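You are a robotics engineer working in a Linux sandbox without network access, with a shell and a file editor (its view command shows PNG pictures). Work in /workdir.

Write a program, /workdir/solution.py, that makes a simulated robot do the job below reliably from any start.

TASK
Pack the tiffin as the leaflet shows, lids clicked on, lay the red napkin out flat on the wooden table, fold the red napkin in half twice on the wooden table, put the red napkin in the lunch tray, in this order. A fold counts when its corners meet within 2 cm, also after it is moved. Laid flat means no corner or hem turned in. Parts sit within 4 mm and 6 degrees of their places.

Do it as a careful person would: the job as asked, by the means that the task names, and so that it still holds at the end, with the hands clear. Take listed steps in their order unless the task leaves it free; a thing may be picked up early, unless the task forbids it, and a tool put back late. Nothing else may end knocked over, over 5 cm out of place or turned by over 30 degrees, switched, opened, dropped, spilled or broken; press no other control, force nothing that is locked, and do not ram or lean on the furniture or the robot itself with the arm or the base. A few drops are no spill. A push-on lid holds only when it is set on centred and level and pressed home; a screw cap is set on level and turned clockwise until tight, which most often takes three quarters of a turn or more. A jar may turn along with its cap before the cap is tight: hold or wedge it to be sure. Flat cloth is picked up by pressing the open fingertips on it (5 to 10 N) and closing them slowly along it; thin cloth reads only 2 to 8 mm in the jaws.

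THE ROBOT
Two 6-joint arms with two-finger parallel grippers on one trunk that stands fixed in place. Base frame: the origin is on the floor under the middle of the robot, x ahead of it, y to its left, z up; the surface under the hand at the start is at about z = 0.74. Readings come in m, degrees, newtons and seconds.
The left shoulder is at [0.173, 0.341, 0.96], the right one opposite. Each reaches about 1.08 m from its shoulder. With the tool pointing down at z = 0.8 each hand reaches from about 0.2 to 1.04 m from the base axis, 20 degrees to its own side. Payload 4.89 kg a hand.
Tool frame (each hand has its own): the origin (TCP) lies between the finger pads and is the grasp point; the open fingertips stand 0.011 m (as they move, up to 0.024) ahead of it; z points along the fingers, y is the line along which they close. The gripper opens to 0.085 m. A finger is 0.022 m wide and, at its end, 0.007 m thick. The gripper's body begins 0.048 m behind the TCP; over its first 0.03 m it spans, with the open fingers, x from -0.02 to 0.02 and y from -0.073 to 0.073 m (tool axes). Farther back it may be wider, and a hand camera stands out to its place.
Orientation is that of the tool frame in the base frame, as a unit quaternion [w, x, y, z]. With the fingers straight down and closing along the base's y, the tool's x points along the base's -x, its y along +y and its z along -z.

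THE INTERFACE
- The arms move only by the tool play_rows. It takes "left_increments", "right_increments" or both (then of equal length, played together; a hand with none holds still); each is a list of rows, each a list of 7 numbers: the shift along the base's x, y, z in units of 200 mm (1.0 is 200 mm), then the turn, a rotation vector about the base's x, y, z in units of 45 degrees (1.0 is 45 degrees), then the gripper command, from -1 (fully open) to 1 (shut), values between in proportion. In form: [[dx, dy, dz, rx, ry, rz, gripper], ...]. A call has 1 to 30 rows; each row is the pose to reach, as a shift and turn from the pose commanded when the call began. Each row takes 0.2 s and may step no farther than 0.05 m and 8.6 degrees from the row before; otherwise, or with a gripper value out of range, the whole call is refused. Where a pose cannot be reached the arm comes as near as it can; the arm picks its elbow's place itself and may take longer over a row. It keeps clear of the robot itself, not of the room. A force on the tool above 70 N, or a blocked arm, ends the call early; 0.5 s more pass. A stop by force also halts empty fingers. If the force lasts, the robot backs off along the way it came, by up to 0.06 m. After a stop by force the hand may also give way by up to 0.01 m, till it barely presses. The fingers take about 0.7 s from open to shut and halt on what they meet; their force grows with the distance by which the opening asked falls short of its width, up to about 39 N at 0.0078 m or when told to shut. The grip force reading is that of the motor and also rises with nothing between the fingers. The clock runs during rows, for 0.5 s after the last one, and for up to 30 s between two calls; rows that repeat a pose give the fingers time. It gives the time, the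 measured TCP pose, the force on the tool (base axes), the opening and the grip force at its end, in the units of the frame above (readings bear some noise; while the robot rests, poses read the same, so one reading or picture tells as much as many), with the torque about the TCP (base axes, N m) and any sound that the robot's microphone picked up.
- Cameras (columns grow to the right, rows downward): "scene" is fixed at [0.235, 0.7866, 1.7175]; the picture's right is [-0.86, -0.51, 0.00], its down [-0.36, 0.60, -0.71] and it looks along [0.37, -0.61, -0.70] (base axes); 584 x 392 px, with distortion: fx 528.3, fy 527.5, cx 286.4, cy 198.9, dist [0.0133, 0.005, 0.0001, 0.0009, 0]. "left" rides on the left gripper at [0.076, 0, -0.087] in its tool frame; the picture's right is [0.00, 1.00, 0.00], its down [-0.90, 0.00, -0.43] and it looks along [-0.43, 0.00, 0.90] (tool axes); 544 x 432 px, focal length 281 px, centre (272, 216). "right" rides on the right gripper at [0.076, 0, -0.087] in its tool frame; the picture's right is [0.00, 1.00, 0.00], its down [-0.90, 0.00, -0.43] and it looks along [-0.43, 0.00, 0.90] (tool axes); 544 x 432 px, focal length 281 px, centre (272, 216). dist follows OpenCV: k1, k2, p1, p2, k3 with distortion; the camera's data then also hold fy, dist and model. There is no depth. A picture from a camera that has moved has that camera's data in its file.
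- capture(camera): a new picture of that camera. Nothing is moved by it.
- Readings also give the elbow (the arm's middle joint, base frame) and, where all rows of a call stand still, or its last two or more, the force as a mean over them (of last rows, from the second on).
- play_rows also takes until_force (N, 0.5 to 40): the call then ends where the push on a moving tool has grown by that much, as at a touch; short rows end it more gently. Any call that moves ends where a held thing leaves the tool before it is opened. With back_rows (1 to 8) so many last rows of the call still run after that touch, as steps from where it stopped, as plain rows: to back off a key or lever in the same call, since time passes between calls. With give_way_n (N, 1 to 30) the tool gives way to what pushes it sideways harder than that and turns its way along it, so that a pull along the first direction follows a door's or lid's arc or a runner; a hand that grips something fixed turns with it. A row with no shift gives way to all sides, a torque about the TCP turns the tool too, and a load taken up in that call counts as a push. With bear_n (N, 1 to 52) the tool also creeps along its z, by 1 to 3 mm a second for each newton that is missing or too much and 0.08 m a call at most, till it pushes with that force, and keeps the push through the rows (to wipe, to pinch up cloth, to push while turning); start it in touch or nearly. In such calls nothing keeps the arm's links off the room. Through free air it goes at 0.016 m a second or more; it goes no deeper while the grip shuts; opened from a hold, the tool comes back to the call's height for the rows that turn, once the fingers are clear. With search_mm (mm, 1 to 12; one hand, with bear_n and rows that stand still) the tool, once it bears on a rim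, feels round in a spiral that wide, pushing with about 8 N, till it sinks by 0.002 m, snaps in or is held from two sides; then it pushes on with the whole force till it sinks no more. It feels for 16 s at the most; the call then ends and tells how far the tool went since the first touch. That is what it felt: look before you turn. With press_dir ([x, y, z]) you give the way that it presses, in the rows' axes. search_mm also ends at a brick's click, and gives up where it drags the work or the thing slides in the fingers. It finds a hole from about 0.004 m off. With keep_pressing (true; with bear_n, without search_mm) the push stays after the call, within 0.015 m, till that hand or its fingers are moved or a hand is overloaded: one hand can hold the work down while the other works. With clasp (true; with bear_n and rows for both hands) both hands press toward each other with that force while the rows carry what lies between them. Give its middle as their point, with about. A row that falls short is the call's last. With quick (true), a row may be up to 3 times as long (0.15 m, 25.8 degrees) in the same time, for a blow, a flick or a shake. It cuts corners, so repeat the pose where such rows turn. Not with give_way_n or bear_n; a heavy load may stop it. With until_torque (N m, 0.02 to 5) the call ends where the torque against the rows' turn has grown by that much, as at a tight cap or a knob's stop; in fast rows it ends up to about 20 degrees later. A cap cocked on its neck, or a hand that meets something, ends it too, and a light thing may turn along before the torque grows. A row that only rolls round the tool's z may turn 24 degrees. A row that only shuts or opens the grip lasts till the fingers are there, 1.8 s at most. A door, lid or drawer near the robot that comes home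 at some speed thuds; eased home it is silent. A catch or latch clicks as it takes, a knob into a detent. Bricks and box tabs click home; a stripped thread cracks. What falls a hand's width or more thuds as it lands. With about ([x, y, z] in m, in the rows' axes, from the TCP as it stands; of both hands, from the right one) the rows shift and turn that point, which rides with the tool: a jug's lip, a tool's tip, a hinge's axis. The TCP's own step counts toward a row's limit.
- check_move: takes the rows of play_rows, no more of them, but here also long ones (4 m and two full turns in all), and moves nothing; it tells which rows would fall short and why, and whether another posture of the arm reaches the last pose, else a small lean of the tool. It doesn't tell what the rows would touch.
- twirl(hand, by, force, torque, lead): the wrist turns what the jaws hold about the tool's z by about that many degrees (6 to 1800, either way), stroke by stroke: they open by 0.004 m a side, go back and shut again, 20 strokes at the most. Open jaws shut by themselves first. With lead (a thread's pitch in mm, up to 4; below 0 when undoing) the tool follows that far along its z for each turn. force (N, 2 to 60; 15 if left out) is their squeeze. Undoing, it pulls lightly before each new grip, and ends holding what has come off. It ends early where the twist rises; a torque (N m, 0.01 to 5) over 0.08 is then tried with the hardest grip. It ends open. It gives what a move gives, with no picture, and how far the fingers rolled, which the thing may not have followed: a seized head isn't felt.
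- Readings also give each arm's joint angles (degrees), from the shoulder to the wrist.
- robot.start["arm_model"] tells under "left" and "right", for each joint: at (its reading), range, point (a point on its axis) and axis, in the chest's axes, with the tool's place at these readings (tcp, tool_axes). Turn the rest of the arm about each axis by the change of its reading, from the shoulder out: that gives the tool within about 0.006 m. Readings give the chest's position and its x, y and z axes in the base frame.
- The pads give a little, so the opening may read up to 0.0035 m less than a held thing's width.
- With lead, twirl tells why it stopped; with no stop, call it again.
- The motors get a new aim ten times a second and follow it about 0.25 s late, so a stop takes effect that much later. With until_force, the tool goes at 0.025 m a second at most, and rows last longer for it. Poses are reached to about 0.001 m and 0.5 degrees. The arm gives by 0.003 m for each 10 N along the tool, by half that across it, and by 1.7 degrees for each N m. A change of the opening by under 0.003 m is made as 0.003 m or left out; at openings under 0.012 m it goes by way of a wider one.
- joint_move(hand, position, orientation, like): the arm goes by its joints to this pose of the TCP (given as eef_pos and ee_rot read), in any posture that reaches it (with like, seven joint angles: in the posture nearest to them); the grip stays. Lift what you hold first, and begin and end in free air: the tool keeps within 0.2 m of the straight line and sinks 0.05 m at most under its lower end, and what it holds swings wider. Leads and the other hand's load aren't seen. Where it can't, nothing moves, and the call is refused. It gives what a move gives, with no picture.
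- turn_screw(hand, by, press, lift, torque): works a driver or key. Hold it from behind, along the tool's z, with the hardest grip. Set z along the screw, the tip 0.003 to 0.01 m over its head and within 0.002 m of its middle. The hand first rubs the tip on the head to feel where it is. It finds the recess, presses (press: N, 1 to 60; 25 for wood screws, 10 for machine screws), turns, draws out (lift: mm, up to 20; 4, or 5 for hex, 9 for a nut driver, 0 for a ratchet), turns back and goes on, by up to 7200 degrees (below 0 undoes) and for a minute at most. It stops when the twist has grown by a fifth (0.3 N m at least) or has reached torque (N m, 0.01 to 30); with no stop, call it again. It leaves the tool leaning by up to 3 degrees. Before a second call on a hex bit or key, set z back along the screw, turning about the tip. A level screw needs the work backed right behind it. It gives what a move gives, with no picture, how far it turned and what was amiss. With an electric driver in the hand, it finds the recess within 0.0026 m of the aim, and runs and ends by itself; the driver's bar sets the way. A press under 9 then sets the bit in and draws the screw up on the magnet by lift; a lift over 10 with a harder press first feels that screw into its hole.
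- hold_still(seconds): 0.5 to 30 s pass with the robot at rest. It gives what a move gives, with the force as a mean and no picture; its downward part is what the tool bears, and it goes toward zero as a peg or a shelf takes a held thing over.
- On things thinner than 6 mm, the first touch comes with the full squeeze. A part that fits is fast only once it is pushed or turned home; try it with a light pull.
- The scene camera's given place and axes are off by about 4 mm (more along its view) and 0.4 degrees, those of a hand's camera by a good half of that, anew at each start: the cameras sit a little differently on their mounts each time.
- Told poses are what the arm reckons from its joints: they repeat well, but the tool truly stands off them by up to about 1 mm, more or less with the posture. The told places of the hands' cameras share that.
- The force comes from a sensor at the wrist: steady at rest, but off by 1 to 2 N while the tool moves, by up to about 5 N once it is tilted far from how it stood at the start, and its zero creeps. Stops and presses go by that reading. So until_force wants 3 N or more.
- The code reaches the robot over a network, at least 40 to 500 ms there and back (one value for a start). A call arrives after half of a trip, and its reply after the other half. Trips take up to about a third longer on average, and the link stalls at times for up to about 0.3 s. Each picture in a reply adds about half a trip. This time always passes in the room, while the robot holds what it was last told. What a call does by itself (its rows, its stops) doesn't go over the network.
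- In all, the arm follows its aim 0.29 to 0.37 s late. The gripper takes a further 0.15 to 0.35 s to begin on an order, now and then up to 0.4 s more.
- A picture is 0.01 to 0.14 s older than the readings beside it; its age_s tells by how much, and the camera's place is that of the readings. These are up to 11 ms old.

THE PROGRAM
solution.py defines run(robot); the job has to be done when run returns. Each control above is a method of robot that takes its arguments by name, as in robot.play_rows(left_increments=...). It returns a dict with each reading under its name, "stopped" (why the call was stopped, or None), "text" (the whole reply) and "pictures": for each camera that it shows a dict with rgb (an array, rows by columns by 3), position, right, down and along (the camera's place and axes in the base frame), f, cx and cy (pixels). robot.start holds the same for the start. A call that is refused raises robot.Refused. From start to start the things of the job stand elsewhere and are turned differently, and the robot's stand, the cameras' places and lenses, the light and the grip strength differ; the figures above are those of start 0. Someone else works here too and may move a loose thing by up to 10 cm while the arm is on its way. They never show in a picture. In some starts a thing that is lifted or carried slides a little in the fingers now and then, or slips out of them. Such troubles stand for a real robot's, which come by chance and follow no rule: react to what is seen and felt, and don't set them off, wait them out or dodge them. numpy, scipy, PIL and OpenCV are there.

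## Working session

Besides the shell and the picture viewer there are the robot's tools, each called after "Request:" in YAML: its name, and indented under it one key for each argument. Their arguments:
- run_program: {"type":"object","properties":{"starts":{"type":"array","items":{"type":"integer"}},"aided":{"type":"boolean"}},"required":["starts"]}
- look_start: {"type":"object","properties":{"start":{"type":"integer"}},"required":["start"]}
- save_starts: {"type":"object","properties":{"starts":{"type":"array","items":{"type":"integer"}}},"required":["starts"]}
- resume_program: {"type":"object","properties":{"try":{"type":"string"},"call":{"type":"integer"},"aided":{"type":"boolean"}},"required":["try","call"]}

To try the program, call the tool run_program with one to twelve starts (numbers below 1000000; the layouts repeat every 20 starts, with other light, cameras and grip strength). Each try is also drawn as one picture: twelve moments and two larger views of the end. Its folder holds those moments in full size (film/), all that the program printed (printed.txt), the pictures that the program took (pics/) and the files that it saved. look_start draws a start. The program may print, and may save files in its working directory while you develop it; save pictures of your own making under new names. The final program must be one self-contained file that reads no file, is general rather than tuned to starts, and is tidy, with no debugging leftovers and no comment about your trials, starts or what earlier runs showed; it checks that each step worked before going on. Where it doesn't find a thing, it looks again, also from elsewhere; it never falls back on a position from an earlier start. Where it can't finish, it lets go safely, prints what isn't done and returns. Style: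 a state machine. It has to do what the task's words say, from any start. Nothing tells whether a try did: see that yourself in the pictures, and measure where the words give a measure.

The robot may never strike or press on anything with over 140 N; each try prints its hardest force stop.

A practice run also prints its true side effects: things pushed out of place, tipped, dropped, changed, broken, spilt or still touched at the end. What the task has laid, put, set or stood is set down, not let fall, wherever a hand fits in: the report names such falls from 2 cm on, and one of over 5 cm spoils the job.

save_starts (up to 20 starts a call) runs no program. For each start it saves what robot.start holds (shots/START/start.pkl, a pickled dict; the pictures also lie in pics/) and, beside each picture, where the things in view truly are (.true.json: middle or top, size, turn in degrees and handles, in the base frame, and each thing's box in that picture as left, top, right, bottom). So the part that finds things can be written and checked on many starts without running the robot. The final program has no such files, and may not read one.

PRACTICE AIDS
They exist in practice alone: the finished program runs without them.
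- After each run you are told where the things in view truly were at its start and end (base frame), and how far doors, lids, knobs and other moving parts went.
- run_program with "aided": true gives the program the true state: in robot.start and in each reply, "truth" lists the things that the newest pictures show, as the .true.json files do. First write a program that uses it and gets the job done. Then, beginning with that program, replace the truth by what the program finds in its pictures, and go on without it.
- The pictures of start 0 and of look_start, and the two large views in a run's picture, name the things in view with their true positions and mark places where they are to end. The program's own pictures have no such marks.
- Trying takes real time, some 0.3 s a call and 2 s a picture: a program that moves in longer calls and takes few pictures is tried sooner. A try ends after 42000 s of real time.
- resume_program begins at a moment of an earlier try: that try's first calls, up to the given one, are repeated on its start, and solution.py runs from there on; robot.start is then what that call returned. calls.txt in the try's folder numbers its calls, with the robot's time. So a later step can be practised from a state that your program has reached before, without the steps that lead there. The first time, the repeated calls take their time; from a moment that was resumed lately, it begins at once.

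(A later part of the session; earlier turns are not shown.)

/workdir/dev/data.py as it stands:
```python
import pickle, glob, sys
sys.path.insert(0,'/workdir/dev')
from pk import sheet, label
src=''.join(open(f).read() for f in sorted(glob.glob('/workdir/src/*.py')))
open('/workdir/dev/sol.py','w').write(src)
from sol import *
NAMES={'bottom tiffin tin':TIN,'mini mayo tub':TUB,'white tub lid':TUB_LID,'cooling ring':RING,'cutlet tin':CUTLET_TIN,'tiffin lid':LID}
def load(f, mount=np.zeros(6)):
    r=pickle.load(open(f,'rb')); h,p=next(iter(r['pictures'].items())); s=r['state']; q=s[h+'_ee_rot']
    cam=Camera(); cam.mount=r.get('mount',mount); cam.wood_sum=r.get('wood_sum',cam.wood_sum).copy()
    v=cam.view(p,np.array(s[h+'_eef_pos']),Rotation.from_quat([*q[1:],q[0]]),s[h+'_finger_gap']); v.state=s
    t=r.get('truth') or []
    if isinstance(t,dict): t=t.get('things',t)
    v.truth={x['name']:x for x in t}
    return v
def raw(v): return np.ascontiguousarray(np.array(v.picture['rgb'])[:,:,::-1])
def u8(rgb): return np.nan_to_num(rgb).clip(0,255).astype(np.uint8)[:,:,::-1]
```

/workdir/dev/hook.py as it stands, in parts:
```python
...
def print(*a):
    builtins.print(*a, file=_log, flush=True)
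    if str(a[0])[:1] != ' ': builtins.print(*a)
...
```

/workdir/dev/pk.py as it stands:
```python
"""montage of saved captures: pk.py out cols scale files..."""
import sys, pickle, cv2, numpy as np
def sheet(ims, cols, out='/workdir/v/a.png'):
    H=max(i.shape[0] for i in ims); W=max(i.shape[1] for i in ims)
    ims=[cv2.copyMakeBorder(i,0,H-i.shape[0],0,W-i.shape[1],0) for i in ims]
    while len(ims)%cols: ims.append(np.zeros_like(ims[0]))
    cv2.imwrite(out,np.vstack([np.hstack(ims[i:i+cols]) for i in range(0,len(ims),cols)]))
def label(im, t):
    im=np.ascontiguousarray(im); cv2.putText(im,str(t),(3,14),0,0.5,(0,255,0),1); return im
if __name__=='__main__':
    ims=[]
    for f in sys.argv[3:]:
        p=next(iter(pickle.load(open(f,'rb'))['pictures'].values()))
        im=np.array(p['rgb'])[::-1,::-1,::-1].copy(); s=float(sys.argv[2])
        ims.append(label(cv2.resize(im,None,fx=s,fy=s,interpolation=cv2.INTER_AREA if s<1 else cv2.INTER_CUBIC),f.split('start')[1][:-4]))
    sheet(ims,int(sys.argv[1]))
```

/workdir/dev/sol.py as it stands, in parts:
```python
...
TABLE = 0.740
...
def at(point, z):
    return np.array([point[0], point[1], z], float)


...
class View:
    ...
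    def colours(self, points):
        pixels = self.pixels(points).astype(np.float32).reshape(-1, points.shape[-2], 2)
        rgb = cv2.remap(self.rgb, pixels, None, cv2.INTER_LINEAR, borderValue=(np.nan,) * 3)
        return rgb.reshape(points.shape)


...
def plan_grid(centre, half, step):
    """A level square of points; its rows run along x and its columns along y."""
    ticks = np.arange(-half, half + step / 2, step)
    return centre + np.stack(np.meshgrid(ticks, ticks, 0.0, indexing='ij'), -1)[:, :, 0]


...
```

View /workdir/v/a.png

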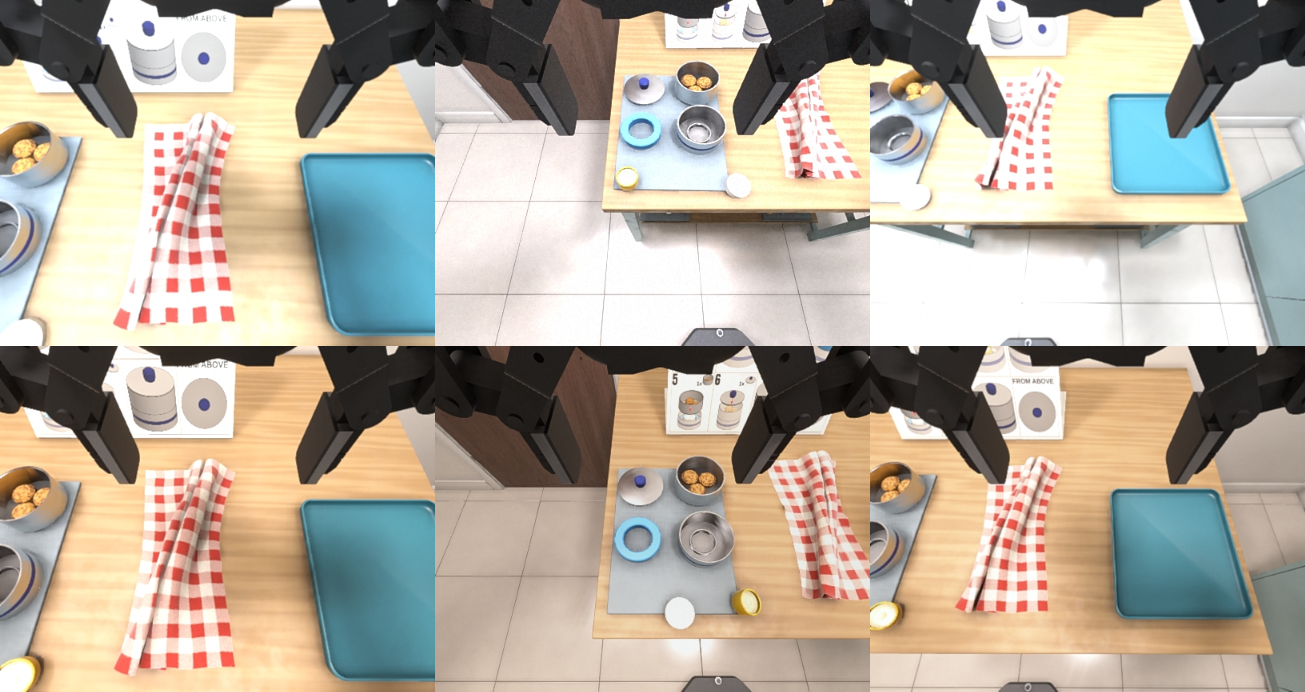

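```bash
cd /workdir/dev; cat > t6.py <<'E'
from data import *
import time
ims=[]
for s in (24,23,26,35,31,32):
    v=load(f'../runs/020_start{s}/cap_napkin.pkl'); c=np.array(v.truth['red napkin']['centre'])
    st=0.0012
    g=plan_grid(at(c,TABLE),0.23,st)[:,70:-70]
    rgb=v.colours(g); r,gg,b=np.moveaxis(rgb,-1,0)
    red=ndimage.binary_opening((r-gg>0.33*r)&(np.abs(gg-b)<0.4*(r-gg))&(r>50),np.ones((3,3)))
    d=ndimage.distance_transform_edt(~red)*st
    core=ndimage.distance_transform_edt(d<0.02)*st>0.022
    v.rgb=np.where(np.isnan(v.rgb),np.nan,np.asarray(v.picture['rgb'],np.float32)); rawc=v.colours(g)
    tint=(gg-b)/(gg+b+20)
    m=np.where(core,1,np.where((d>0.04)|np.isnan(r),0,np.where(tint<0.075,3,2))).astype(np.uint8)
    t=time.time(); cv2.grabCut(np.ascontiguousarray(u8(rawc)),m,None,None,None,3,cv2.GC_INIT_WITH_MASK); print(time.time()-t)
    im=cv2.resize(u8(rawc),None,fx=2,fy=2)
    for mask,col in (((m%2==1),(0,160,0)),((tint<0.075)&(d<0.04),(255,0,0))):
        cs,_=cv2.findContours(cv2.resize(mask.astype(np.uint8),None,fx=2,fy=2),0,1); cv2.drawContours(im,cs,-1,col,1)
    ims.append(im[::-1,::-1])
sheet(ims[:3],3)
E
python3 t6.py
```

```text
0.173614501953125
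0.08603310585021973
0.07466721534729004
0.07809710502624512
0.07602739334106445
0.07986783981323242
```

View /workdir/v/a.png

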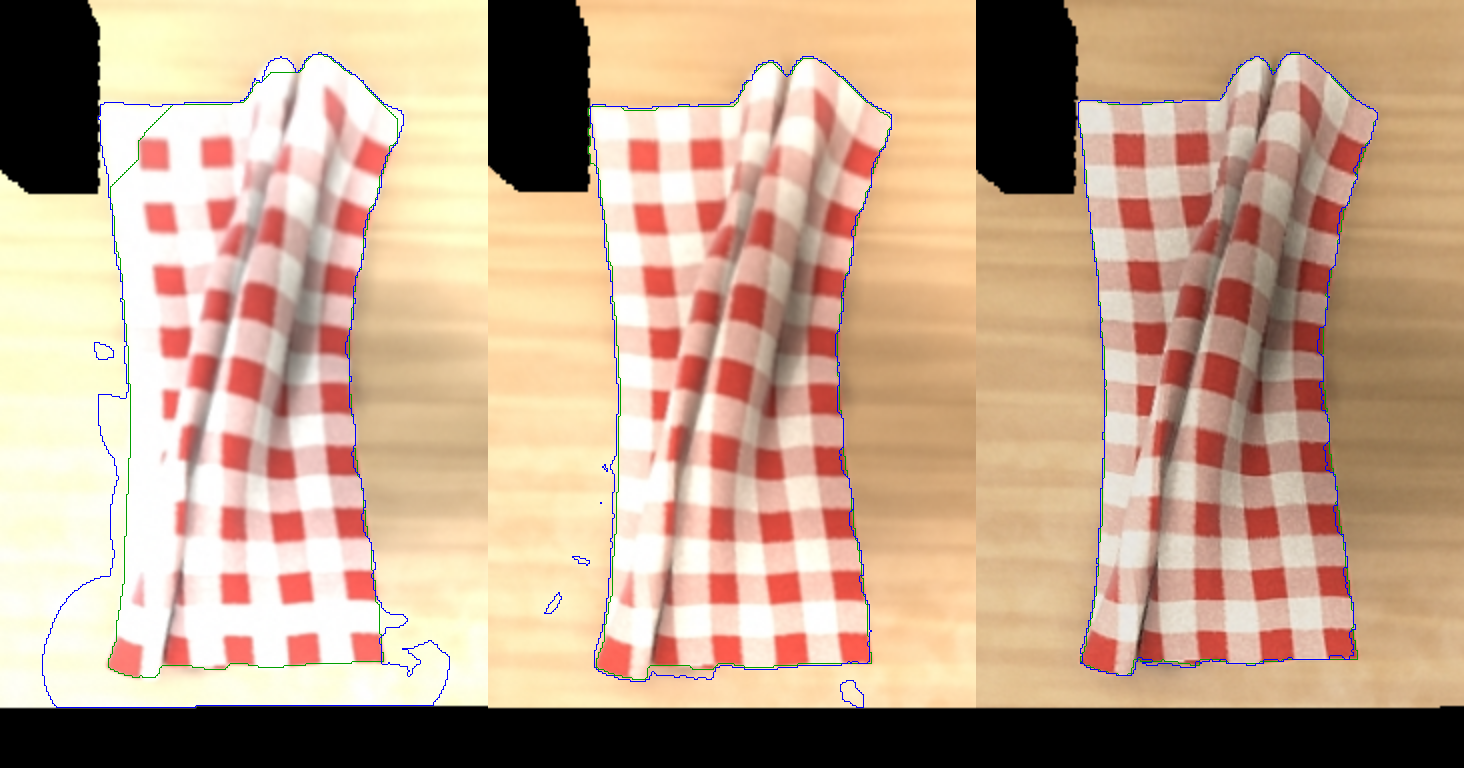

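```bash
cd /workdir/dev; cat > t6.py <<'E'
from data import *
ims=[]
for s in (24,23,26,35,31,32):
    v=load(f'../runs/020_start{s}/cap_napkin.pkl'); c=np.array(v.truth['red napkin']['centre'])
    st=0.0012
    g=plan_grid(at(c,TABLE),0.23,st)[:,80:-80]
    v.rgb=np.where(np.isnan(v.rgb),np.nan,np.asarray(v.picture['rgb'],np.float32)); rawc=v.colours(g)
    r,gg,b=np.moveaxis(rawc,-1,0)
    red=ndimage.binary_opening((r-gg>0.33*r)&(np.abs(gg-b)<0.4*(r-gg))&(r>50),np.ones((3,3)))
    d=ndimage.distance_transform_edt(~red)*st
    core=ndimage.distance_transform_edt(d<0.02)*st>0.022
    m=np.where(core,1,np.where((d>0.04)|np.isnan(r),0,np.where(d<0.008,3,2))).astype(np.uint8)
    f=np.stack([50+3*(gg-b),100+0.4*(r-gg),0.2*gg],-1)
    cv2.grabCut(np.ascontiguousarray(u8(f)),m,None,None,None,4,cv2.GC_INIT_WITH_MASK)
    im=cv2.resize(u8(rawc),None,fx=1.2,fy=1.2)
    for mask,col in (((m%2==1),(0,160,0)),):
        cs,_=cv2.findContours(cv2.resize(mask.astype(np.uint8),None,fx=1.2,fy=1.2),0,1); cv2.drawContours(im,cs,-1,col,1)
    ims.append(im[::-1,::-1])
sheet(ims,6)
E
python3 t6.py
```

```text
(no output)
```

View /workdir/v/a.png

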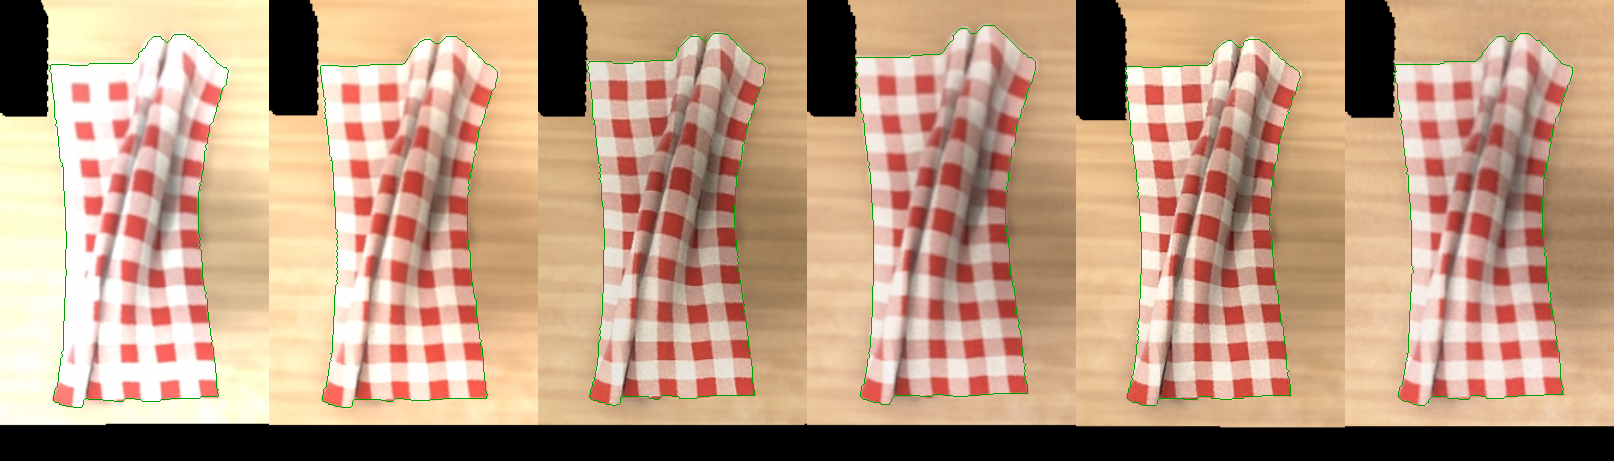

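```bash
cd /workdir && ls src dev && wc -l src/* && cat src/a_head.py src/b_view.py
```

```text
dev:
base.py
build.sh
crop.py
data.py
e1.py
e2.py
e3.py
e4.py
e5.py
hook.py
kin.py
lab.py
last.sh
mont.py
mounts.pkl
pk.py
sol.py
t.py
t1.py
t2.py
t3.py
t4.py
t5.py
t6.py
x.py

src:
a_head.py
b_view.py
c_rims.py
d_rig.py
e_tiffin.py
g_cloth.py
z_run.py
   80 src/a_head.py
  119 src/b_view.py
  235 src/c_rims.py
  107 src/d_rig.py
  383 src/e_tiffin.py
   53 src/g_cloth.py
   74 src/z_run.py
 1051 total
"""Packs the tiffin, lays the napkin out flat, folds it twice and puts it in the tray.

Lengths are in metres and in the base frame, angles in degrees, forces in newtons.
"""
import collections
import enum
import itertools
from dataclasses import dataclass
from typing import Callable

import cv2
import numpy as np
from scipy import ndimage
from scipy.optimize import least_squares
from scipy.spatial.transform import Rotation

LEFT, RIGHT = 'left', 'right'
TABLE = 0.740
BOARD = TABLE + 0.008
OPEN = 0.085
UP = np.array([0.0, 0.0, 1.0])
ARM_BASES = {LEFT: np.array([0.06, 0.42]), RIGHT: np.array([0.06, -0.42])}


class Trouble(Exception):
    """A step did not work out."""


# ---------------------------------------------------------------- geometry

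def at(point, z):
    return np.array([point[0], point[1], z], float)


def length(vector):
    return float(np.linalg.norm(vector))


def unit(vector):
    return np.asarray(vector, float) / max(length(vector), 1e-9)


def heading(vector):
    return float(np.degrees(np.arctan2(vector[1], vector[0])))


def toward(angle):
    return np.array([np.cos(np.radians(angle)), np.sin(np.radians(angle)), 0.0])


def turn(axis, angle):
    return Rotation.from_rotvec(unit(axis) * angle, degrees=True)


def swing(start, end):
    """The shortest turn that takes one unit vector to another."""
    return turn(np.cross(start, end), np.degrees(np.arccos(np.clip(start @ end, -1, 1))))


def down(yaw=0.0):
    """Fingers straight down; at yaw 0 they close along y and the camera is on the robot's side."""
    return turn(UP, yaw) * turn([0, 1, 0], 180)


def tip_length(gap):
    """How far the fingertips stand ahead of the TCP at this opening."""
    return float(np.interp(gap, [0, 0.02, 0.04, 0.06, 0.073, OPEN], [0.024, 0.024, 0.0228, 0.0193, 0.0158, 0.011]))


def stretch(hand, point):
    """How far a point lies beyond the easy reach of a hand that points straight down."""
    return max(0.0, length(point[:2] - ARM_BASES[hand]) - 0.84)


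def mean_seen(values, axis=-1):
    """Mean of the values that are not NaN; zero where there are none."""
    seen = np.isfinite(values)
    return np.where(seen, values, 0).sum(axis) / np.maximum(seen.sum(axis), 1)


# ---------------------------------------------------------------- pictures

class View:
    """A hand camera's picture. What the fingers hide, or lies outside it, reads as NaN."""

    def __init__(self, picture, tcp, rot, gap, mount, gains):
        self.picture, self.tcp, self.rot = picture, tcp, rot
        self.remount(mount)
        balanced = np.minimum(np.asarray(picture['rgb']) * gains, 255 * gains.min())
        self.rgb = cv2.GaussianBlur(balanced.astype(np.float32), (0, 0), 0.7)
        self.rgb[self._fingers(gap)] = np.nan

    def remount(self, mount):
        """Corrects the told camera pose by a shift and a turn in the camera's own axes."""
        axes = np.column_stack([self.picture[key] for key in ('right', 'down', 'along')])
        self.origin = np.asarray(self.picture['position']) + axes @ mount[:3]
        self.axes = axes @ Rotation.from_rotvec(mount[3:]).as_matrix()

    def _fingers(self, gap):
        inner, tip = gap / 2 - 0.002, tip_length(gap) + 0.002
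        sections = [(tip, 0.013, inner, inner + 0.011), (tip - 0.036, 0.013, inner, inner + 0.019),
                    (tip - 0.056, 0.020, inner * 0.7, inner + 0.032), (-0.07, 0.020, 0.0, 0.075)]
        mask = np.zeros(self.rgb.shape[:2], np.uint8)
        for side in (-1, 1):
            for pair in zip(sections, sections[1:]):
                box = [[x, side * y, z] for z, half, *span in pair for x in (-half, half) for y in span]
                outline = self.pixels(self.tcp + self.rot.apply(box))
                cv2.fillConvexPoly(mask, cv2.convexHull(outline.astype(np.int32)), 1)
        return mask > 0

    def pixels(self, points):
        local = (points - self.origin) @ self.axes
        depth = np.maximum(local[..., 2:], 1e-3)
        return local[..., :2] / depth * self.picture['f'] + [self.picture['cx'], self.picture['cy']]

    def on_plane(self, pixels, point, normal):
        """Where the pixels' rays meet a plane."""
        flat = (pixels - [self.picture['cx'], self.picture['cy']]) / self.picture['f']
        rays = np.column_stack([flat, np.ones(len(flat))]) @ self.axes.T
        return self.origin + rays * ((point - self.origin) @ normal / (rays @ normal))[:, None]

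    def colours(self, points):
        pixels = self.pixels(points).astype(np.float32).reshape(-1, points.shape[-2], 2)
        rgb = cv2.remap(self.rgb, pixels, None, cv2.INTER_LINEAR, borderValue=(np.nan,) * 3)
        return rgb.reshape(points.shape)


class Camera:
    """What is learnt about a hand camera: how it sits on its mount, and its colour cast."""
    WOOD = np.array([1.0, 0.82, 0.62])

    def __init__(self):
        self.mount = np.zeros(6)
        self.wood_sum = self.WOOD.copy()

    def view(self, picture, tcp, rot, gap):
        colours = np.asarray(picture['rgb'], float)[::3, ::3].reshape(-1, 3)
        r, g, b = colours.T
        wood = colours[(r > 120) & (r < 245) & (g > 0.68 * r) & (g < r) & (b > 0.35 * r) & (b < 0.85 * g)]
        if len(wood):
            self.wood_sum += len(wood) * np.median(wood / wood[:, :1], 0)
        gains = self.WOOD / self.wood_sum
        return View(picture, tcp, rot, gap, self.mount, gains / gains[1])


def plan_grid(centre, half, step):
    """A level square of points; its rows run along x and its columns along y."""
    ticks = np.arange(-half, half + step / 2, step)
    return centre + np.stack(np.meshgrid(ticks, ticks, 0.0, indexing='ij'), -1)[:, :, 0]


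def grey(rgb):
    return rgb.mean(-1)


def white(rgb):
    return rgb.min(-1)


def blue(rgb):
    return rgb[..., 2]


def yellow(rgb):
    return np.minimum(rgb[..., 0], rgb[..., 1]) - rgb[..., 2]


def lemon(rgb):
    """Above zero for yellows, below for wood and browns."""
    return 2.5 * rgb[..., 1] - 1.5 * rgb[..., 0] - rgb[..., 2]


def orange(rgb):
    return rgb[..., 0] - rgb[..., 1]


def cyan(rgb):
    return np.minimum(rgb[..., 1], rgb[..., 2]) - rgb[..., 0]


def navy(rgb):
    return rgb[..., 2] - np.maximum(rgb[..., 0], rgb[..., 1]) - np.abs(rgb[..., 0] - rgb[..., 1])


def patch_corners(grid, mask):
    """The corners of the rectangle round the largest patch of a plan mask; None if there is none."""
    mask = ndimage.binary_opening(mask, np.ones((2, 2)))
    labels, count = ndimage.label(ndimage.binary_dilation(mask))
    if not count:
        return None
    largest = mask & (labels == np.bincount(labels[mask]).argmax())
    return cv2.boxPoints(cv2.minAreaRect(grid[largest][:, :2].astype(np.float32))).astype(float)


def depth_inside(corners, point):
    """How far a point lies inside an outline; below zero outside it."""
    return cv2.pointPolygonTest(np.float32(corners)[:, :2].copy(), (float(point[0]), float(point[1])), True)
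```

```bash
cd /workdir && cat src/d_rig.py src/g_cloth.py src/z_run.py
```

```text
# ---------------------------------------------------------------- moving the arms

@dataclass
class Pose:
    pos: np.ndarray
    rot: Rotation
    gap: float

    def shifted(self, shift):
        return Pose(self.pos + shift, self.rot, self.gap)

    def at_height(self, z):
        return Pose(at(self.pos, z), self.rot, self.gap)

    def opened(self, gap):
        return Pose(self.pos, self.rot, gap)


class Rig:
    """Moves the hands to absolute poses, and keeps the latest readings and sounds."""

    def __init__(self, robot):
        self.robot, self.readings = robot, robot.start
        self.cameras = {LEFT: Camera(), RIGHT: Camera()}
        self.aims = {hand: Pose(self.pos(hand), self.rot(hand), min(self.gap(hand), OPEN)) for hand in self.cameras}
        self.sounds = ''

    def pos(self, hand):
        return np.array(self.readings[hand + '_eef_pos'], float)

    def rot(self, hand):
        return Rotation.from_quat(np.roll(self.readings[hand + '_ee_rot'], -1))

    def gap(self, hand):
        return float(self.readings[hand + '_finger_gap'])

    def force(self, hand):
        return np.array(self.readings[hand + '_contact_force'], float)

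    def here(self, hand):
        return Pose(self.pos(hand), self.rot(hand), self.aims[hand].gap)

    def look(self, hand):
        reply = self.robot.capture(camera=hand)
        keep(self, hand, reply)  #DBG
        return self.cameras[hand].view(reply['pictures'][hand], self.pos(hand), self.rot(hand), self.gap(hand))

    def _row(self, hand, goal, share):
        aim = self.aims[hand]
        shift, twist = (goal.pos - aim.pos) / 0.2, (goal.rot * aim.rot.inv()).as_rotvec(degrees=True) / 45
        grip = 1 - 2 * (aim.gap + share * (goal.gap - aim.gap)) / OPEN
        return [float(value) for value in (*shift * share, *twist * share, np.clip(grip, -1, 1))]

    def reaches(self, hand, pose):
        reply = self.robot.check_move(**{hand + '_increments': [self._row(hand, pose, 1)]})
        return 'fall short' not in reply['text']

    def play(self, goals, step=0.045, rows=1, hold=0, **options):
        """Moves the hands together on straight lines. Gives the reason if the robot stopped early."""
        while True:
            count = rows
            for hand, goal in goals.items():
                angle = np.degrees((goal.rot * self.aims[hand].rot.inv()).magnitude())
                count = max(count, int(np.ceil(max(length(goal.pos - self.aims[hand].pos) / step, angle / 8.4))))
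            now = min(count, 30 - hold)
            shares = [row / count for row in range(1, now + 1)] + [now / count] * hold
            self.readings = self.robot.play_rows(**options, **{
                hand + '_increments': [self._row(hand, goal, share) for share in shares] for hand, goal in goals.items()})
            self.sounds += str(self.readings.get('heard', ''))
            for hand, goal in goals.items():
                on_goal = length(self.pos(hand) - goal.pos) < 0.0015 and (self.rot(hand) * goal.rot.inv()).magnitude() < 0.015
                as_told = on_goal and not self.readings['stopped'] and 'bear_n' not in options
                self.aims[hand] = goal if as_told else self.here(hand).opened(goal.gap)
            played(self, goals, options)  #DBG
            if self.readings['stopped'] or now == count:
                return self.readings['stopped']

    def move(self, goals, step=0.045, within=0.004):
        """Moves through free air and makes sure that the hands arrive."""
        for _ in range(3):
            stopped = self.play(goals, step)
            if stopped and 'left the tool' not in stopped:
                raise Trouble('a hand met something on its way')
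            if not stopped and all(length(self.pos(hand) - goal.pos) < within for hand, goal in goals.items()):
                return
        raise Trouble('a hand cannot get to where it should')

    def travel(self, goals, clear, step=0.045, within=0.004):
        """Goes up to a clear height, across, and down again."""
        low = {hand: self.aims[hand].at_height(clear) for hand in goals if self.pos(hand)[2] < clear - 0.01}
        if low:
            self.move(low, min(step, 0.03), within=0.03)
        if any(goal.pos[2] < clear - 0.01 for goal in goals.values()):
            self.move({hand: goal.at_height(max(goal.pos[2], clear)) for hand, goal in goals.items()}, step, 0.05)
        self.move(goals, step, within)

    def feel(self, goals, force=4.0, step=0.004):
        """Moves slowly until the goal or a touch. Says whether it touched."""
        return bool(self.play(goals, step, until_force=force))

    def grip(self, hands, gap, rows=1, **options):
        self.play({hand: self.aims[hand].opened(gap) for hand in hands}, rows=rows, hold=1, **options)

    def press(self, hands, force, rows=5, **options):
        self.play({hand: self.aims[hand] for hand in hands}, rows=rows, bear_n=force, press_dir=[0, 0, -1], **options)


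# ---------------------------------------------------------------- handling cloth

SIDE = 0.35
CLEAR = 0.91    # the TCP's height for moves across the table


def tips_at(point, yaw, gap, lean=0.0, roll=0.0):
    """The pose with the fingertips on the table round a point.

    The wrist leans to the camera's side, and rolls toward the finger on the tool's +y side.
    """
    rot = turn(toward(yaw), -roll) * turn(toward(yaw - 90), lean) * down(yaw)
    lowest = TABLE + 0.001 + 0.011 * np.sin(np.radians(abs(lean)))
    return Pose(at(point, lowest) - rot.apply([0, 0, tip_length(gap)]), rot, gap)


def shifted(poses, shift):
    return {hand: pose.shifted(np.asarray(shift, float)) for hand, pose in poses.items()}


class ClothHands:
    """Presses, drags, pinches and releases cloth with one hand or both."""

    def __init__(self, rig):
        self.rig = rig

    def hover(self, poses):
        self.rig.travel(shifted(poses, 0.03 * UP), CLEAR)

    def bear_on(self, poses, force):
        self.rig.move(shifted(poses, 0.007 * UP), step=0.01)
        self.rig.press(poses, force, rows=6)

    def drag(self, shifts, force=4):
        """Slides the cloth under the fingertips, and lifts them off."""
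        rig = self.rig
        rig.play({hand: rig.aims[hand].shifted(at(shift, 0)) for hand, shift in shifts.items()},
                 step=0.008, bear_n=force, press_dir=[0, 0, -1])
        self.lift_off(shifts)

    def lift_off(self, hands, height=0.06):
        self.rig.play({hand: self.rig.here(hand).shifted(height * UP) for hand in hands}, step=0.015)

    def pinch(self, hands, force, rows=6):
        """Closes the fingers along the cloth."""
        rig = self.rig
        rig.grip(hands, 0.014, rows=rows, bear_n=force, press_dir=[0, 0, -1])
        for _ in range(4):
            rig.grip(hands, 0.0, bear_n=3, press_dir=[0, 0, -1])
            if all(rig.gap(hand) < 0.0045 for hand in hands):
                break


# ---------------------------------------------------------------- the state machine

class State(enum.Enum):
    SURVEY = 'find the parts'
    CALIBRATE = 'check the camera'
    STAND_TIN = 'stand the bottom tin level'
    PUT_PART = 'pack the tiffin'
    CLICK_LID = 'click the lids on'
    DONE = 'done'


class Job:
    """One method for each state; it does that step, checks it and names the next state."""
    PACKING_ORDER = (TUB, TUB_LID, RING, CUTLET_TIN, LID)

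    def __init__(self, robot):
        self.rig = Rig(robot)
        self.tiffin = Tiffin(self.rig)
        self.failures = collections.Counter()

    def part(self):
        return self.PACKING_ORDER[len(self.tiffin.packed)]

    def part_done(self):
        self.tiffin.packed.append(self.part())
        return State.DONE if LID in self.tiffin.packed else State.PUT_PART

    def survey(self):
        self.rig.move({RIGHT: Pose(np.array([0.5, -0.35, 1.05]), down(), OPEN)})
        self.tiffin.survey()
        return State.CALIBRATE

    def calibrate(self):
        self.tiffin.calibrate()
        return State.STAND_TIN

    def stand_tin(self):
        return State.PUT_PART if self.tiffin.stand_tin() else State.STAND_TIN

    def put_part(self):
        if not self.tiffin.put(self.part(), self.failures[self.part()]):
            return State.PUT_PART
        return State.CLICK_LID if self.part() in (TUB_LID, LID) else self.part_done()

    def click_lid(self):
        if self.tiffin.click(self.part()):
            return self.part_done()
        self.tiffin.place(self.part(), self.failures[self.part()])
        return State.PUT_PART

    def let_go(self):
        if self.tiffin.held:
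            self.tiffin.set_down()
        self.rig.play({LEFT: self.rig.here(LEFT).shifted(0.05 * UP)}, step=0.01)


def run(robot):
    job, state, visits = Job(robot), State.SURVEY, collections.Counter()
    while state is not State.DONE:
        step = state, len(job.tiffin.packed)
        visits[step] += 1
        if visits[step] > 12:
            return print('Not done:', state.value)
        print(' STATE', state.name, len(job.tiffin.packed), job.rig.readings['time_s'])  #DBG
        try:
            state = getattr(job, state.name.lower())()
        except (Trouble, robot.Refused) as trouble:
            print(f'{state.value}: {trouble}')
            job.let_go()
            job.failures[job.part()] += 1
            if state in (State.PUT_PART, State.CLICK_LID): state = State.STAND_TIN
    print('DONE', job.rig.readings['time_s'])
```

```bash
cd /workdir && cat dev/lab.py dev/x.py dev/t6.py dev/hook.py dev/build.sh dev/last.sh dev/data.py
```

```text
np.set_printoptions(precision=0, suppress=True, linewidth=200)
def T(rig): return np.array(_truth['red napkin']['own_corners'])
def N(rig, tag):
    t = _truth['red napkin']; c = (T(rig) * 1000).round().astype(int)
    print(tag, ' '.join(f'{x},{y},{z-740}' for x, y, z in c), 'top', t['top_z'], 'open', t['lies_open'], 'gaps', rig.gap(LEFT), rig.gap(RIGHT), 'call', _calls[0])
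_calls = [0]
def begin(robot):
    rig = Rig(robot); _tr(robot.start)
    for h in (LEFT, RIGHT):
        if rig.gap(h) < 0.008: rig.aims[h].gap = 0.0
    for n in ('play_rows', 'capture'):
        def wrap(f):
            def g(**k): _calls[0] += 1; return f(**k)
            return g
        try: setattr(robot, n, wrap(getattr(robot, n)))
        except Exception: pass
    return rig, ClothHands(rig)
def overview(rig, c, z=1.0):
    rig.travel({LEFT: Pose(at(c + [0.03, 0, 0], z), turn([0, 1, 0], 8) * down(), OPEN), RIGHT: Pose(np.array([0.55, c[1] - 0.38, 0.95]), down(30), OPEN)}, CLEAR, within=0.1)
    return rig.look(LEFT)
def lay_flat(rig, H, edge, mid):
    c = T(rig); fl, fr = c[0], c[1]
    P = {LEFT: tips_at(fl + [-0.014, -0.014, 0], -60, 0, 15), RIGHT: tips_at(fr + [-0.014, 0.014, 0], 60, 0, 15)}
    H.hover(P); H.bear_on(P, 4)
    x = min(fl[0], fr[0]) - 0.0
    H.drag({LEFT: np.array([x, mid + 0.17, 0]) - fl, RIGHT: np.array([x, mid - 0.17, 0]) - fr}); N(rig, 'spread')
    overview(rig, T(rig).mean(0))
def hang(rig, H, edge, mid, yl=0, yr=0):
    c = T(rig); fl, fr = c[0], c[1]
    P = {LEFT: tips_at(fl + turn(UP, yl).apply([-0.012, -0.013, 0]), yl, 0.04, 15), RIGHT: tips_at(fr + turn(UP, yr).apply([-0.012, 0.013, 0]), yr, 0.04, 15)}
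    H.hover(P); H.bear_on(P, 8); rig.look(LEFT); rig.look(RIGHT); H.pinch(P, 8)
    P = {LEFT: tips_at([0, mid + 0.148], 0, 0, 15), RIGHT: tips_at([0, mid - 0.148], 0, 0, 15)}
    H.lift_off(P, 0.04); N(rig, 'held'); rig.look(LEFT); rig.look(RIGHT); assert min(rig.gap(LEFT), rig.gap(RIGHT)) > 0.0005
    rig.move(shifted(P, [edge + 0.1, 0, 0.38]), 0.025); N(rig, 'up')
    rig.move(shifted(P, [edge - 0.04, 0, 0.38]), 0.025)
    rig.move(shifted(P, [edge - 0.04, 0, 0.08]), 0.025); N(rig, 'front')
    rig.move(shifted(P, [edge + 0.345, 0, 0.03]), 0.02); N(rig, 'dragged'); rig.look(LEFT)
    rig.move(shifted(P, [edge + 0.36, 0, 0.005]), 0.01)
    rig.grip(P, 0.04); H.lift_off(P)
    overview(rig, T(rig).mean(0)); N(rig, 'flat')
def spread4(rig):
    c = T(rig)[:, :2]; return round(1000 * max(length(a - b) for a in c for b in c))
def fold1(rig, H, y_fold):
    c = T(rig); f, n = (c[0] + c[1]) / 2, (c[3] + c[2]) / 2; u = unit(at(f - n, 0)); a = heading(u)
    P = {LEFT: tips_at(n + 0.018 * u, a, 0.04, 10), RIGHT: tips_at(f - 0.010 * u, a, 0.04, 15)}
    w = length((f - n)[:2]) - 0.028; x = n[0] + 0.018
    H.hover(P); H.bear_on(P, 6); rig.look(LEFT); rig.look(RIGHT); H.pinch(P, 6); N(rig, 'pinch')
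    y = (f[1] + n[1]) / 2
    P = {LEFT: tips_at([x, 0], 0, 0, 10), RIGHT: tips_at([x + w, 0], 0, 0, 15)}
    rig.move(shifted(P, [-0.03, y, 0.19]), 0.015); N(rig, 'up')
    rig.move(shifted(P, [-0.03, y_fold + 0.21, 0.18]), 0.015); N(rig, 'up'); rig.robot.capture(camera='scene')
    rig.move(shifted(P, [0, y_fold + 0.01, 0.008]), 0.015); N(rig, 'down')
    rig.grip(P, 0.03); rig.move({h: p.opened(0.03) for h, p in shifted(P, [0, y_fold - 0.02, 0.07]).items()}, 0.015)
    overview(rig, np.array([x + 0.15, y_fold + 0.09, 0])); N(rig, 'fold1')
def fold2(rig, H, y_fold, inside=0.019, gap=0.05, roll=40, force=10, past=0.0, side=0.024, leans=(2, 20), roll0=-2, end=0.035):
    c = T(rig); far = max(c[0, 0], c[1, 0]); near = (c[2, 0] + c[3, 0]) / 2; y_far = max(c[0, 1], c[1, 1]); dy = max(c[2, 1], c[3, 1]) - y_far
    def poses(x, z, g=0, roll=0, dy=0):
        return shifted({LEFT: tips_at([x, y_far - side + dy], -90, g, leans[0], -roll), RIGHT: tips_at([x, y_fold + 0.022 + dy], 90, g, leans[1], roll)}, z * UP)
    P = poses(far - inside, 0, gap, roll0)
    H.hover(P); H.bear_on(P, force); rig.look(LEFT); N(rig, 'press')
    rig.grip(P, 0.025, rows=4, bear_n=force, press_dir=[0, 0, -1]); rig.look(LEFT); N(rig, 'half')
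    H.pinch(P, force, 2); N(rig, 'pinch'); rig.look(LEFT)
    c = T(rig); near = (c[2, 0] + c[3, 0]) / 2
    a, b = far - inside, near + end
    for s, z in ((0.03, 0.03), (0.25, 0.09), (0.6, 0.10), (0.9, 0.06)):
        rig.move(poses(a + s * (b - a), z, 0, roll * s, dy * s), 0.015); N(rig, 'way')
    rig.move(poses(b - past, 0.018, 0, roll, dy), 0.01); N(rig, 'down'); rig.look(LEFT); rig.look(RIGHT)
    rig.grip(P, 0.02); rig.move(poses(b - 0.05, 0.04, 0.02, roll, dy), 0.01); N(rig, f'fold2 {spread4(rig)}')
    overview(rig, np.array([near + 0.06, y_fold + 0.09, 0]), 0.9)
def iron2(rig, H):
    c = T(rig); near = c[2:, 0].mean(); y = c[:, 1].mean()
    def poses(x, z): return shifted({LEFT: tips_at([x, y - 0.012], -90, 0.014, 8), RIGHT: tips_at([x, y - 0.152], 90, 0.014, 12)}, z * UP)
    H.hover(poses(near + 0.05, 0)); rig.move(poses(near + 0.05, 0.009), 0.01); rig.move(poses(near + 0.012, 0.007), 0.006); N(rig, 'wiped')
    rig.press([LEFT, RIGHT], 6, rows=8); rig.move(poses(near + 0.012, 0.04), 0.01); N(rig, f'ironed {spread4(rig)}')
    overview(rig, np.array([near + 0.06, y - 0.085, 0]), 0.9)
def transfer(rig, H, tray, gap=0.05, inside=0.018, height=0.035, force=10, roll=0, last=3):
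    box = np.array(_truth['red napkin']['corners']); x = box[:, 0].mean(); y = np.sort(box[:, 1])[:2].mean()
    P = {RIGHT: tips_at([x, y + inside], 0, gap, 0, roll)}
    rig.travel({LEFT: Pose(np.array([0.55, 0.3, 1.0]), down(), OPEN)}, CLEAR)
    H.hover(P); H.bear_on(P, force); rig.look(RIGHT)
    for g in (0.03, 0.014, 0.0):
        a = rig.aims[RIGHT]
        rig.play({RIGHT: a.shifted([0, (a.gap - max(g, 0.005)) / 2, 0]).opened(g)}, rows=6, hold=2, bear_n=force if g else last, press_dir=[0, 0, -1]); N(rig, f'pinch {spread4(rig)}'); rig.look(RIGHT)
    rig.move({RIGHT: tips_at([x, y], 0, 0).shifted(height * UP)}, 0.01); N(rig, f'up {spread4(rig)}')
    end = np.array([tray[0], tray[1] - 0.065])
    for s in (0.3, 0.6, 0.92):
        rig.move({RIGHT: tips_at([x, y] + s * (end - [x, y]), 0, 0).shifted(height * UP)}, 0.01); N(rig, f'way {spread4(rig)}')
    rig.move({RIGHT: tips_at(end, 0, 0).shifted(0.012 * UP)}, 0.01); rig.look(RIGHT)
    rig.grip(P, 0.035); H.lift_off(P); N(rig, f'tray {spread4(rig)}')
    rig.move({RIGHT: Pose(np.array([tray[0], tray[1], 0.9]), down(), OPEN)}); rig.look(RIGHT)
def spin(rig, H, force=6):
    c = np.array(_truth['red napkin']['centre'])
    rig.travel({LEFT: Pose(np.array([0.55, 0.3, 1.0]), down(), OPEN)}, CLEAR)
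    P = {RIGHT: tips_at(c, 45, 0.08)}
    H.hover(P); H.bear_on(P, force); N(rig, 'press')
    rig.play({RIGHT: Pose(rig.aims[RIGHT].pos + [0.035, 0, 0], down(-45), 0.08)}, rows=24, bear_n=force, press_dir=[0, 0, -1])
    H.lift_off(P); N(rig, f'spun {spread4(rig)}')
    rig.move({RIGHT: Pose(at(c, 0.9), down(), OPEN)}); rig.look(RIGHT)
def run(robot):
    rig, H = begin(robot); N(rig, 'start')
    transfer(rig, H, (0.665, -0.324), force=20, last=20)
from data import *
ims=[]
for s in (24,23,26,35,31,32):
    v=load(f'../runs/020_start{s}/cap_napkin.pkl'); c=np.array(v.truth['red napkin']['centre'])
    st=0.0012
    g=plan_grid(at(c,TABLE),0.23,st)[:,80:-80]
    v.rgb=np.where(np.isnan(v.rgb),np.nan,np.asarray(v.picture['rgb'],np.float32)); rawc=v.colours(g)
    r,gg,b=np.moveaxis(rawc,-1,0)
    red=ndimage.binary_opening((r-gg>0.33*r)&(np.abs(gg-b)<0.4*(r-gg))&(r>50),np.ones((3,3)))
    d=ndimage.distance_transform_edt(~red)*st
    core=ndimage.distance_transform_edt(d<0.02)*st>0.022
    m=np.where(core,1,np.where((d>0.04)|np.isnan(r),0,np.where(d<0.008,3,2))).astype(np.uint8)
    f=np.stack([50+3*(gg-b),100+0.4*(r-gg),0.2*gg],-1)
    cv2.grabCut(np.ascontiguousarray(u8(f)),m,None,None,None,4,cv2.GC_INIT_WITH_MASK)
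    im=cv2.resize(u8(rawc),None,fx=1.2,fy=1.2)
    for mask,col in (((m%2==1),(0,160,0)),):
        cs,_=cv2.findContours(cv2.resize(mask.astype(np.uint8),None,fx=1.2,fy=1.2),0,1); cv2.drawContours(im,cs,-1,col,1)
    ims.append(im[::-1,::-1])
sheet(ims,6)


# ---- development hooks
import pickle, builtins
np.set_printoptions(precision=1, suppress=True, linewidth=200)
_log = open('log.txt', 'w'); _n = [0]; _truth = {}
def print(*a):
    builtins.print(*a, file=_log, flush=True)
    if str(a[0])[:1] != ' ': builtins.print(*a)
def _tr(r):
    t = r.get('truth') or []
    if isinstance(t, dict): t = t.get('things', t)
    _truth.update({x['name']: x for x in t})
def keep(rig, hand, reply):
    _n[0] += 1; _tr(reply); c = rig.cameras[hand]
    pickle.dump(dict(reply, mount=c.mount, wood_sum=c.wood_sum, state={k: v for k, v in rig.readings.items() if k not in ('pictures', 'arm_model')}), open(f'cap_{_n[0]:03d}.pkl', 'wb'))
    print(f'  pic {_n[0]} {hand}')
def played(rig, goals, options):
    l = rig.readings; _tr(l)
    for h in goals:
        print(f"      t={l['time_s']} {h[0]} p={l[h+'_eef_pos']} e={(rig.pos(h)-goals[h].pos)*1000} F={l[h+'_contact_force']} g={l[h+'_finger_gap']}/{l[h+'_finger_force']}", {k: v for k, v in options.items() if k != 'press_dir'} or '', l.get('heard', ''), (l['stopped'] or '')[10:85], 'REACH' if 'out of reach' in l['text'] else '')
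_N = {'bottom tin': ('bottom tiffin tin', .023), 'mayo tub': ('mini mayo tub', .014), 'tub lid': ('white tub lid', .0052), 'cooling ring': ('cooling ring', .0085), 'cutlet tin': ('cutlet tin', .025), 'tiffin lid': ('tiffin lid', -.009)}
def report(rig, tag, part, disc, share):
    n, h = _N[part.name]; t = _truth.get(n)
    print(f'  {tag} {part.name} {disc.centre*1000} tilt {disc.tilt:.1f} share {share:.2f}', f"ERR {(disc.centre-h*disc.axis-t['centre'])*1000} truetilt {t['tilt']}" if t else '')
#!/bin/bash
# build.sh [run file]: development build;  build.sh final: clean build
cd /workdir
if [ "$1" = final ]; then cat src/*.py | grep -v '#DBG' > solution.py; else cat src/*.py dev/hook.py $1 > solution.py; fi
python3 -m py_compile solution.py && wc -l solution.py; date
#!/bin/bash
cd /workdir; d=$(ls -d runs/* | tail -1); python3 dev/mont.py v/a.png $(ls $d/pics/*.png | tail -$1) -c ${2:-3} -s ${3:-0.8}
import pickle, glob, sys
sys.path.insert(0,'/workdir/dev')
from pk import sheet, label
src=''.join(open(f).read() for f in sorted(glob.glob('/workdir/src/*.py')))
open('/workdir/dev/sol.py','w').write(src)
from sol import *
NAMES={'bottom tiffin tin':TIN,'mini mayo tub':TUB,'white tub lid':TUB_LID,'cooling ring':RING,'cutlet tin':CUTLET_TIN,'tiffin lid':LID}
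def load(f, mount=np.zeros(6)):
    r=pickle.load(open(f,'rb')); h,p=next(iter(r['pictures'].items())); s=r['state']; q=s[h+'_ee_rot']
    cam=Camera(); cam.mount=r.get('mount',mount); cam.wood_sum=r.get('wood_sum',cam.wood_sum).copy()
    v=cam.view(p,np.array(s[h+'_eef_pos']),Rotation.from_quat([*q[1:],q[0]]),s[h+'_finger_gap']); v.state=s
    t=r.get('truth') or []
    if isinstance(t,dict): t=t.get('things',t)
    v.truth={x['name']:x for x in t}
    return v
def raw(v): return np.ascontiguousarray(np.array(v.picture['rgb'])[:,:,::-1])
def u8(rgb): return np.nan_to_num(rgb).clip(0,255).astype(np.uint8)[:,:,::-1]
```

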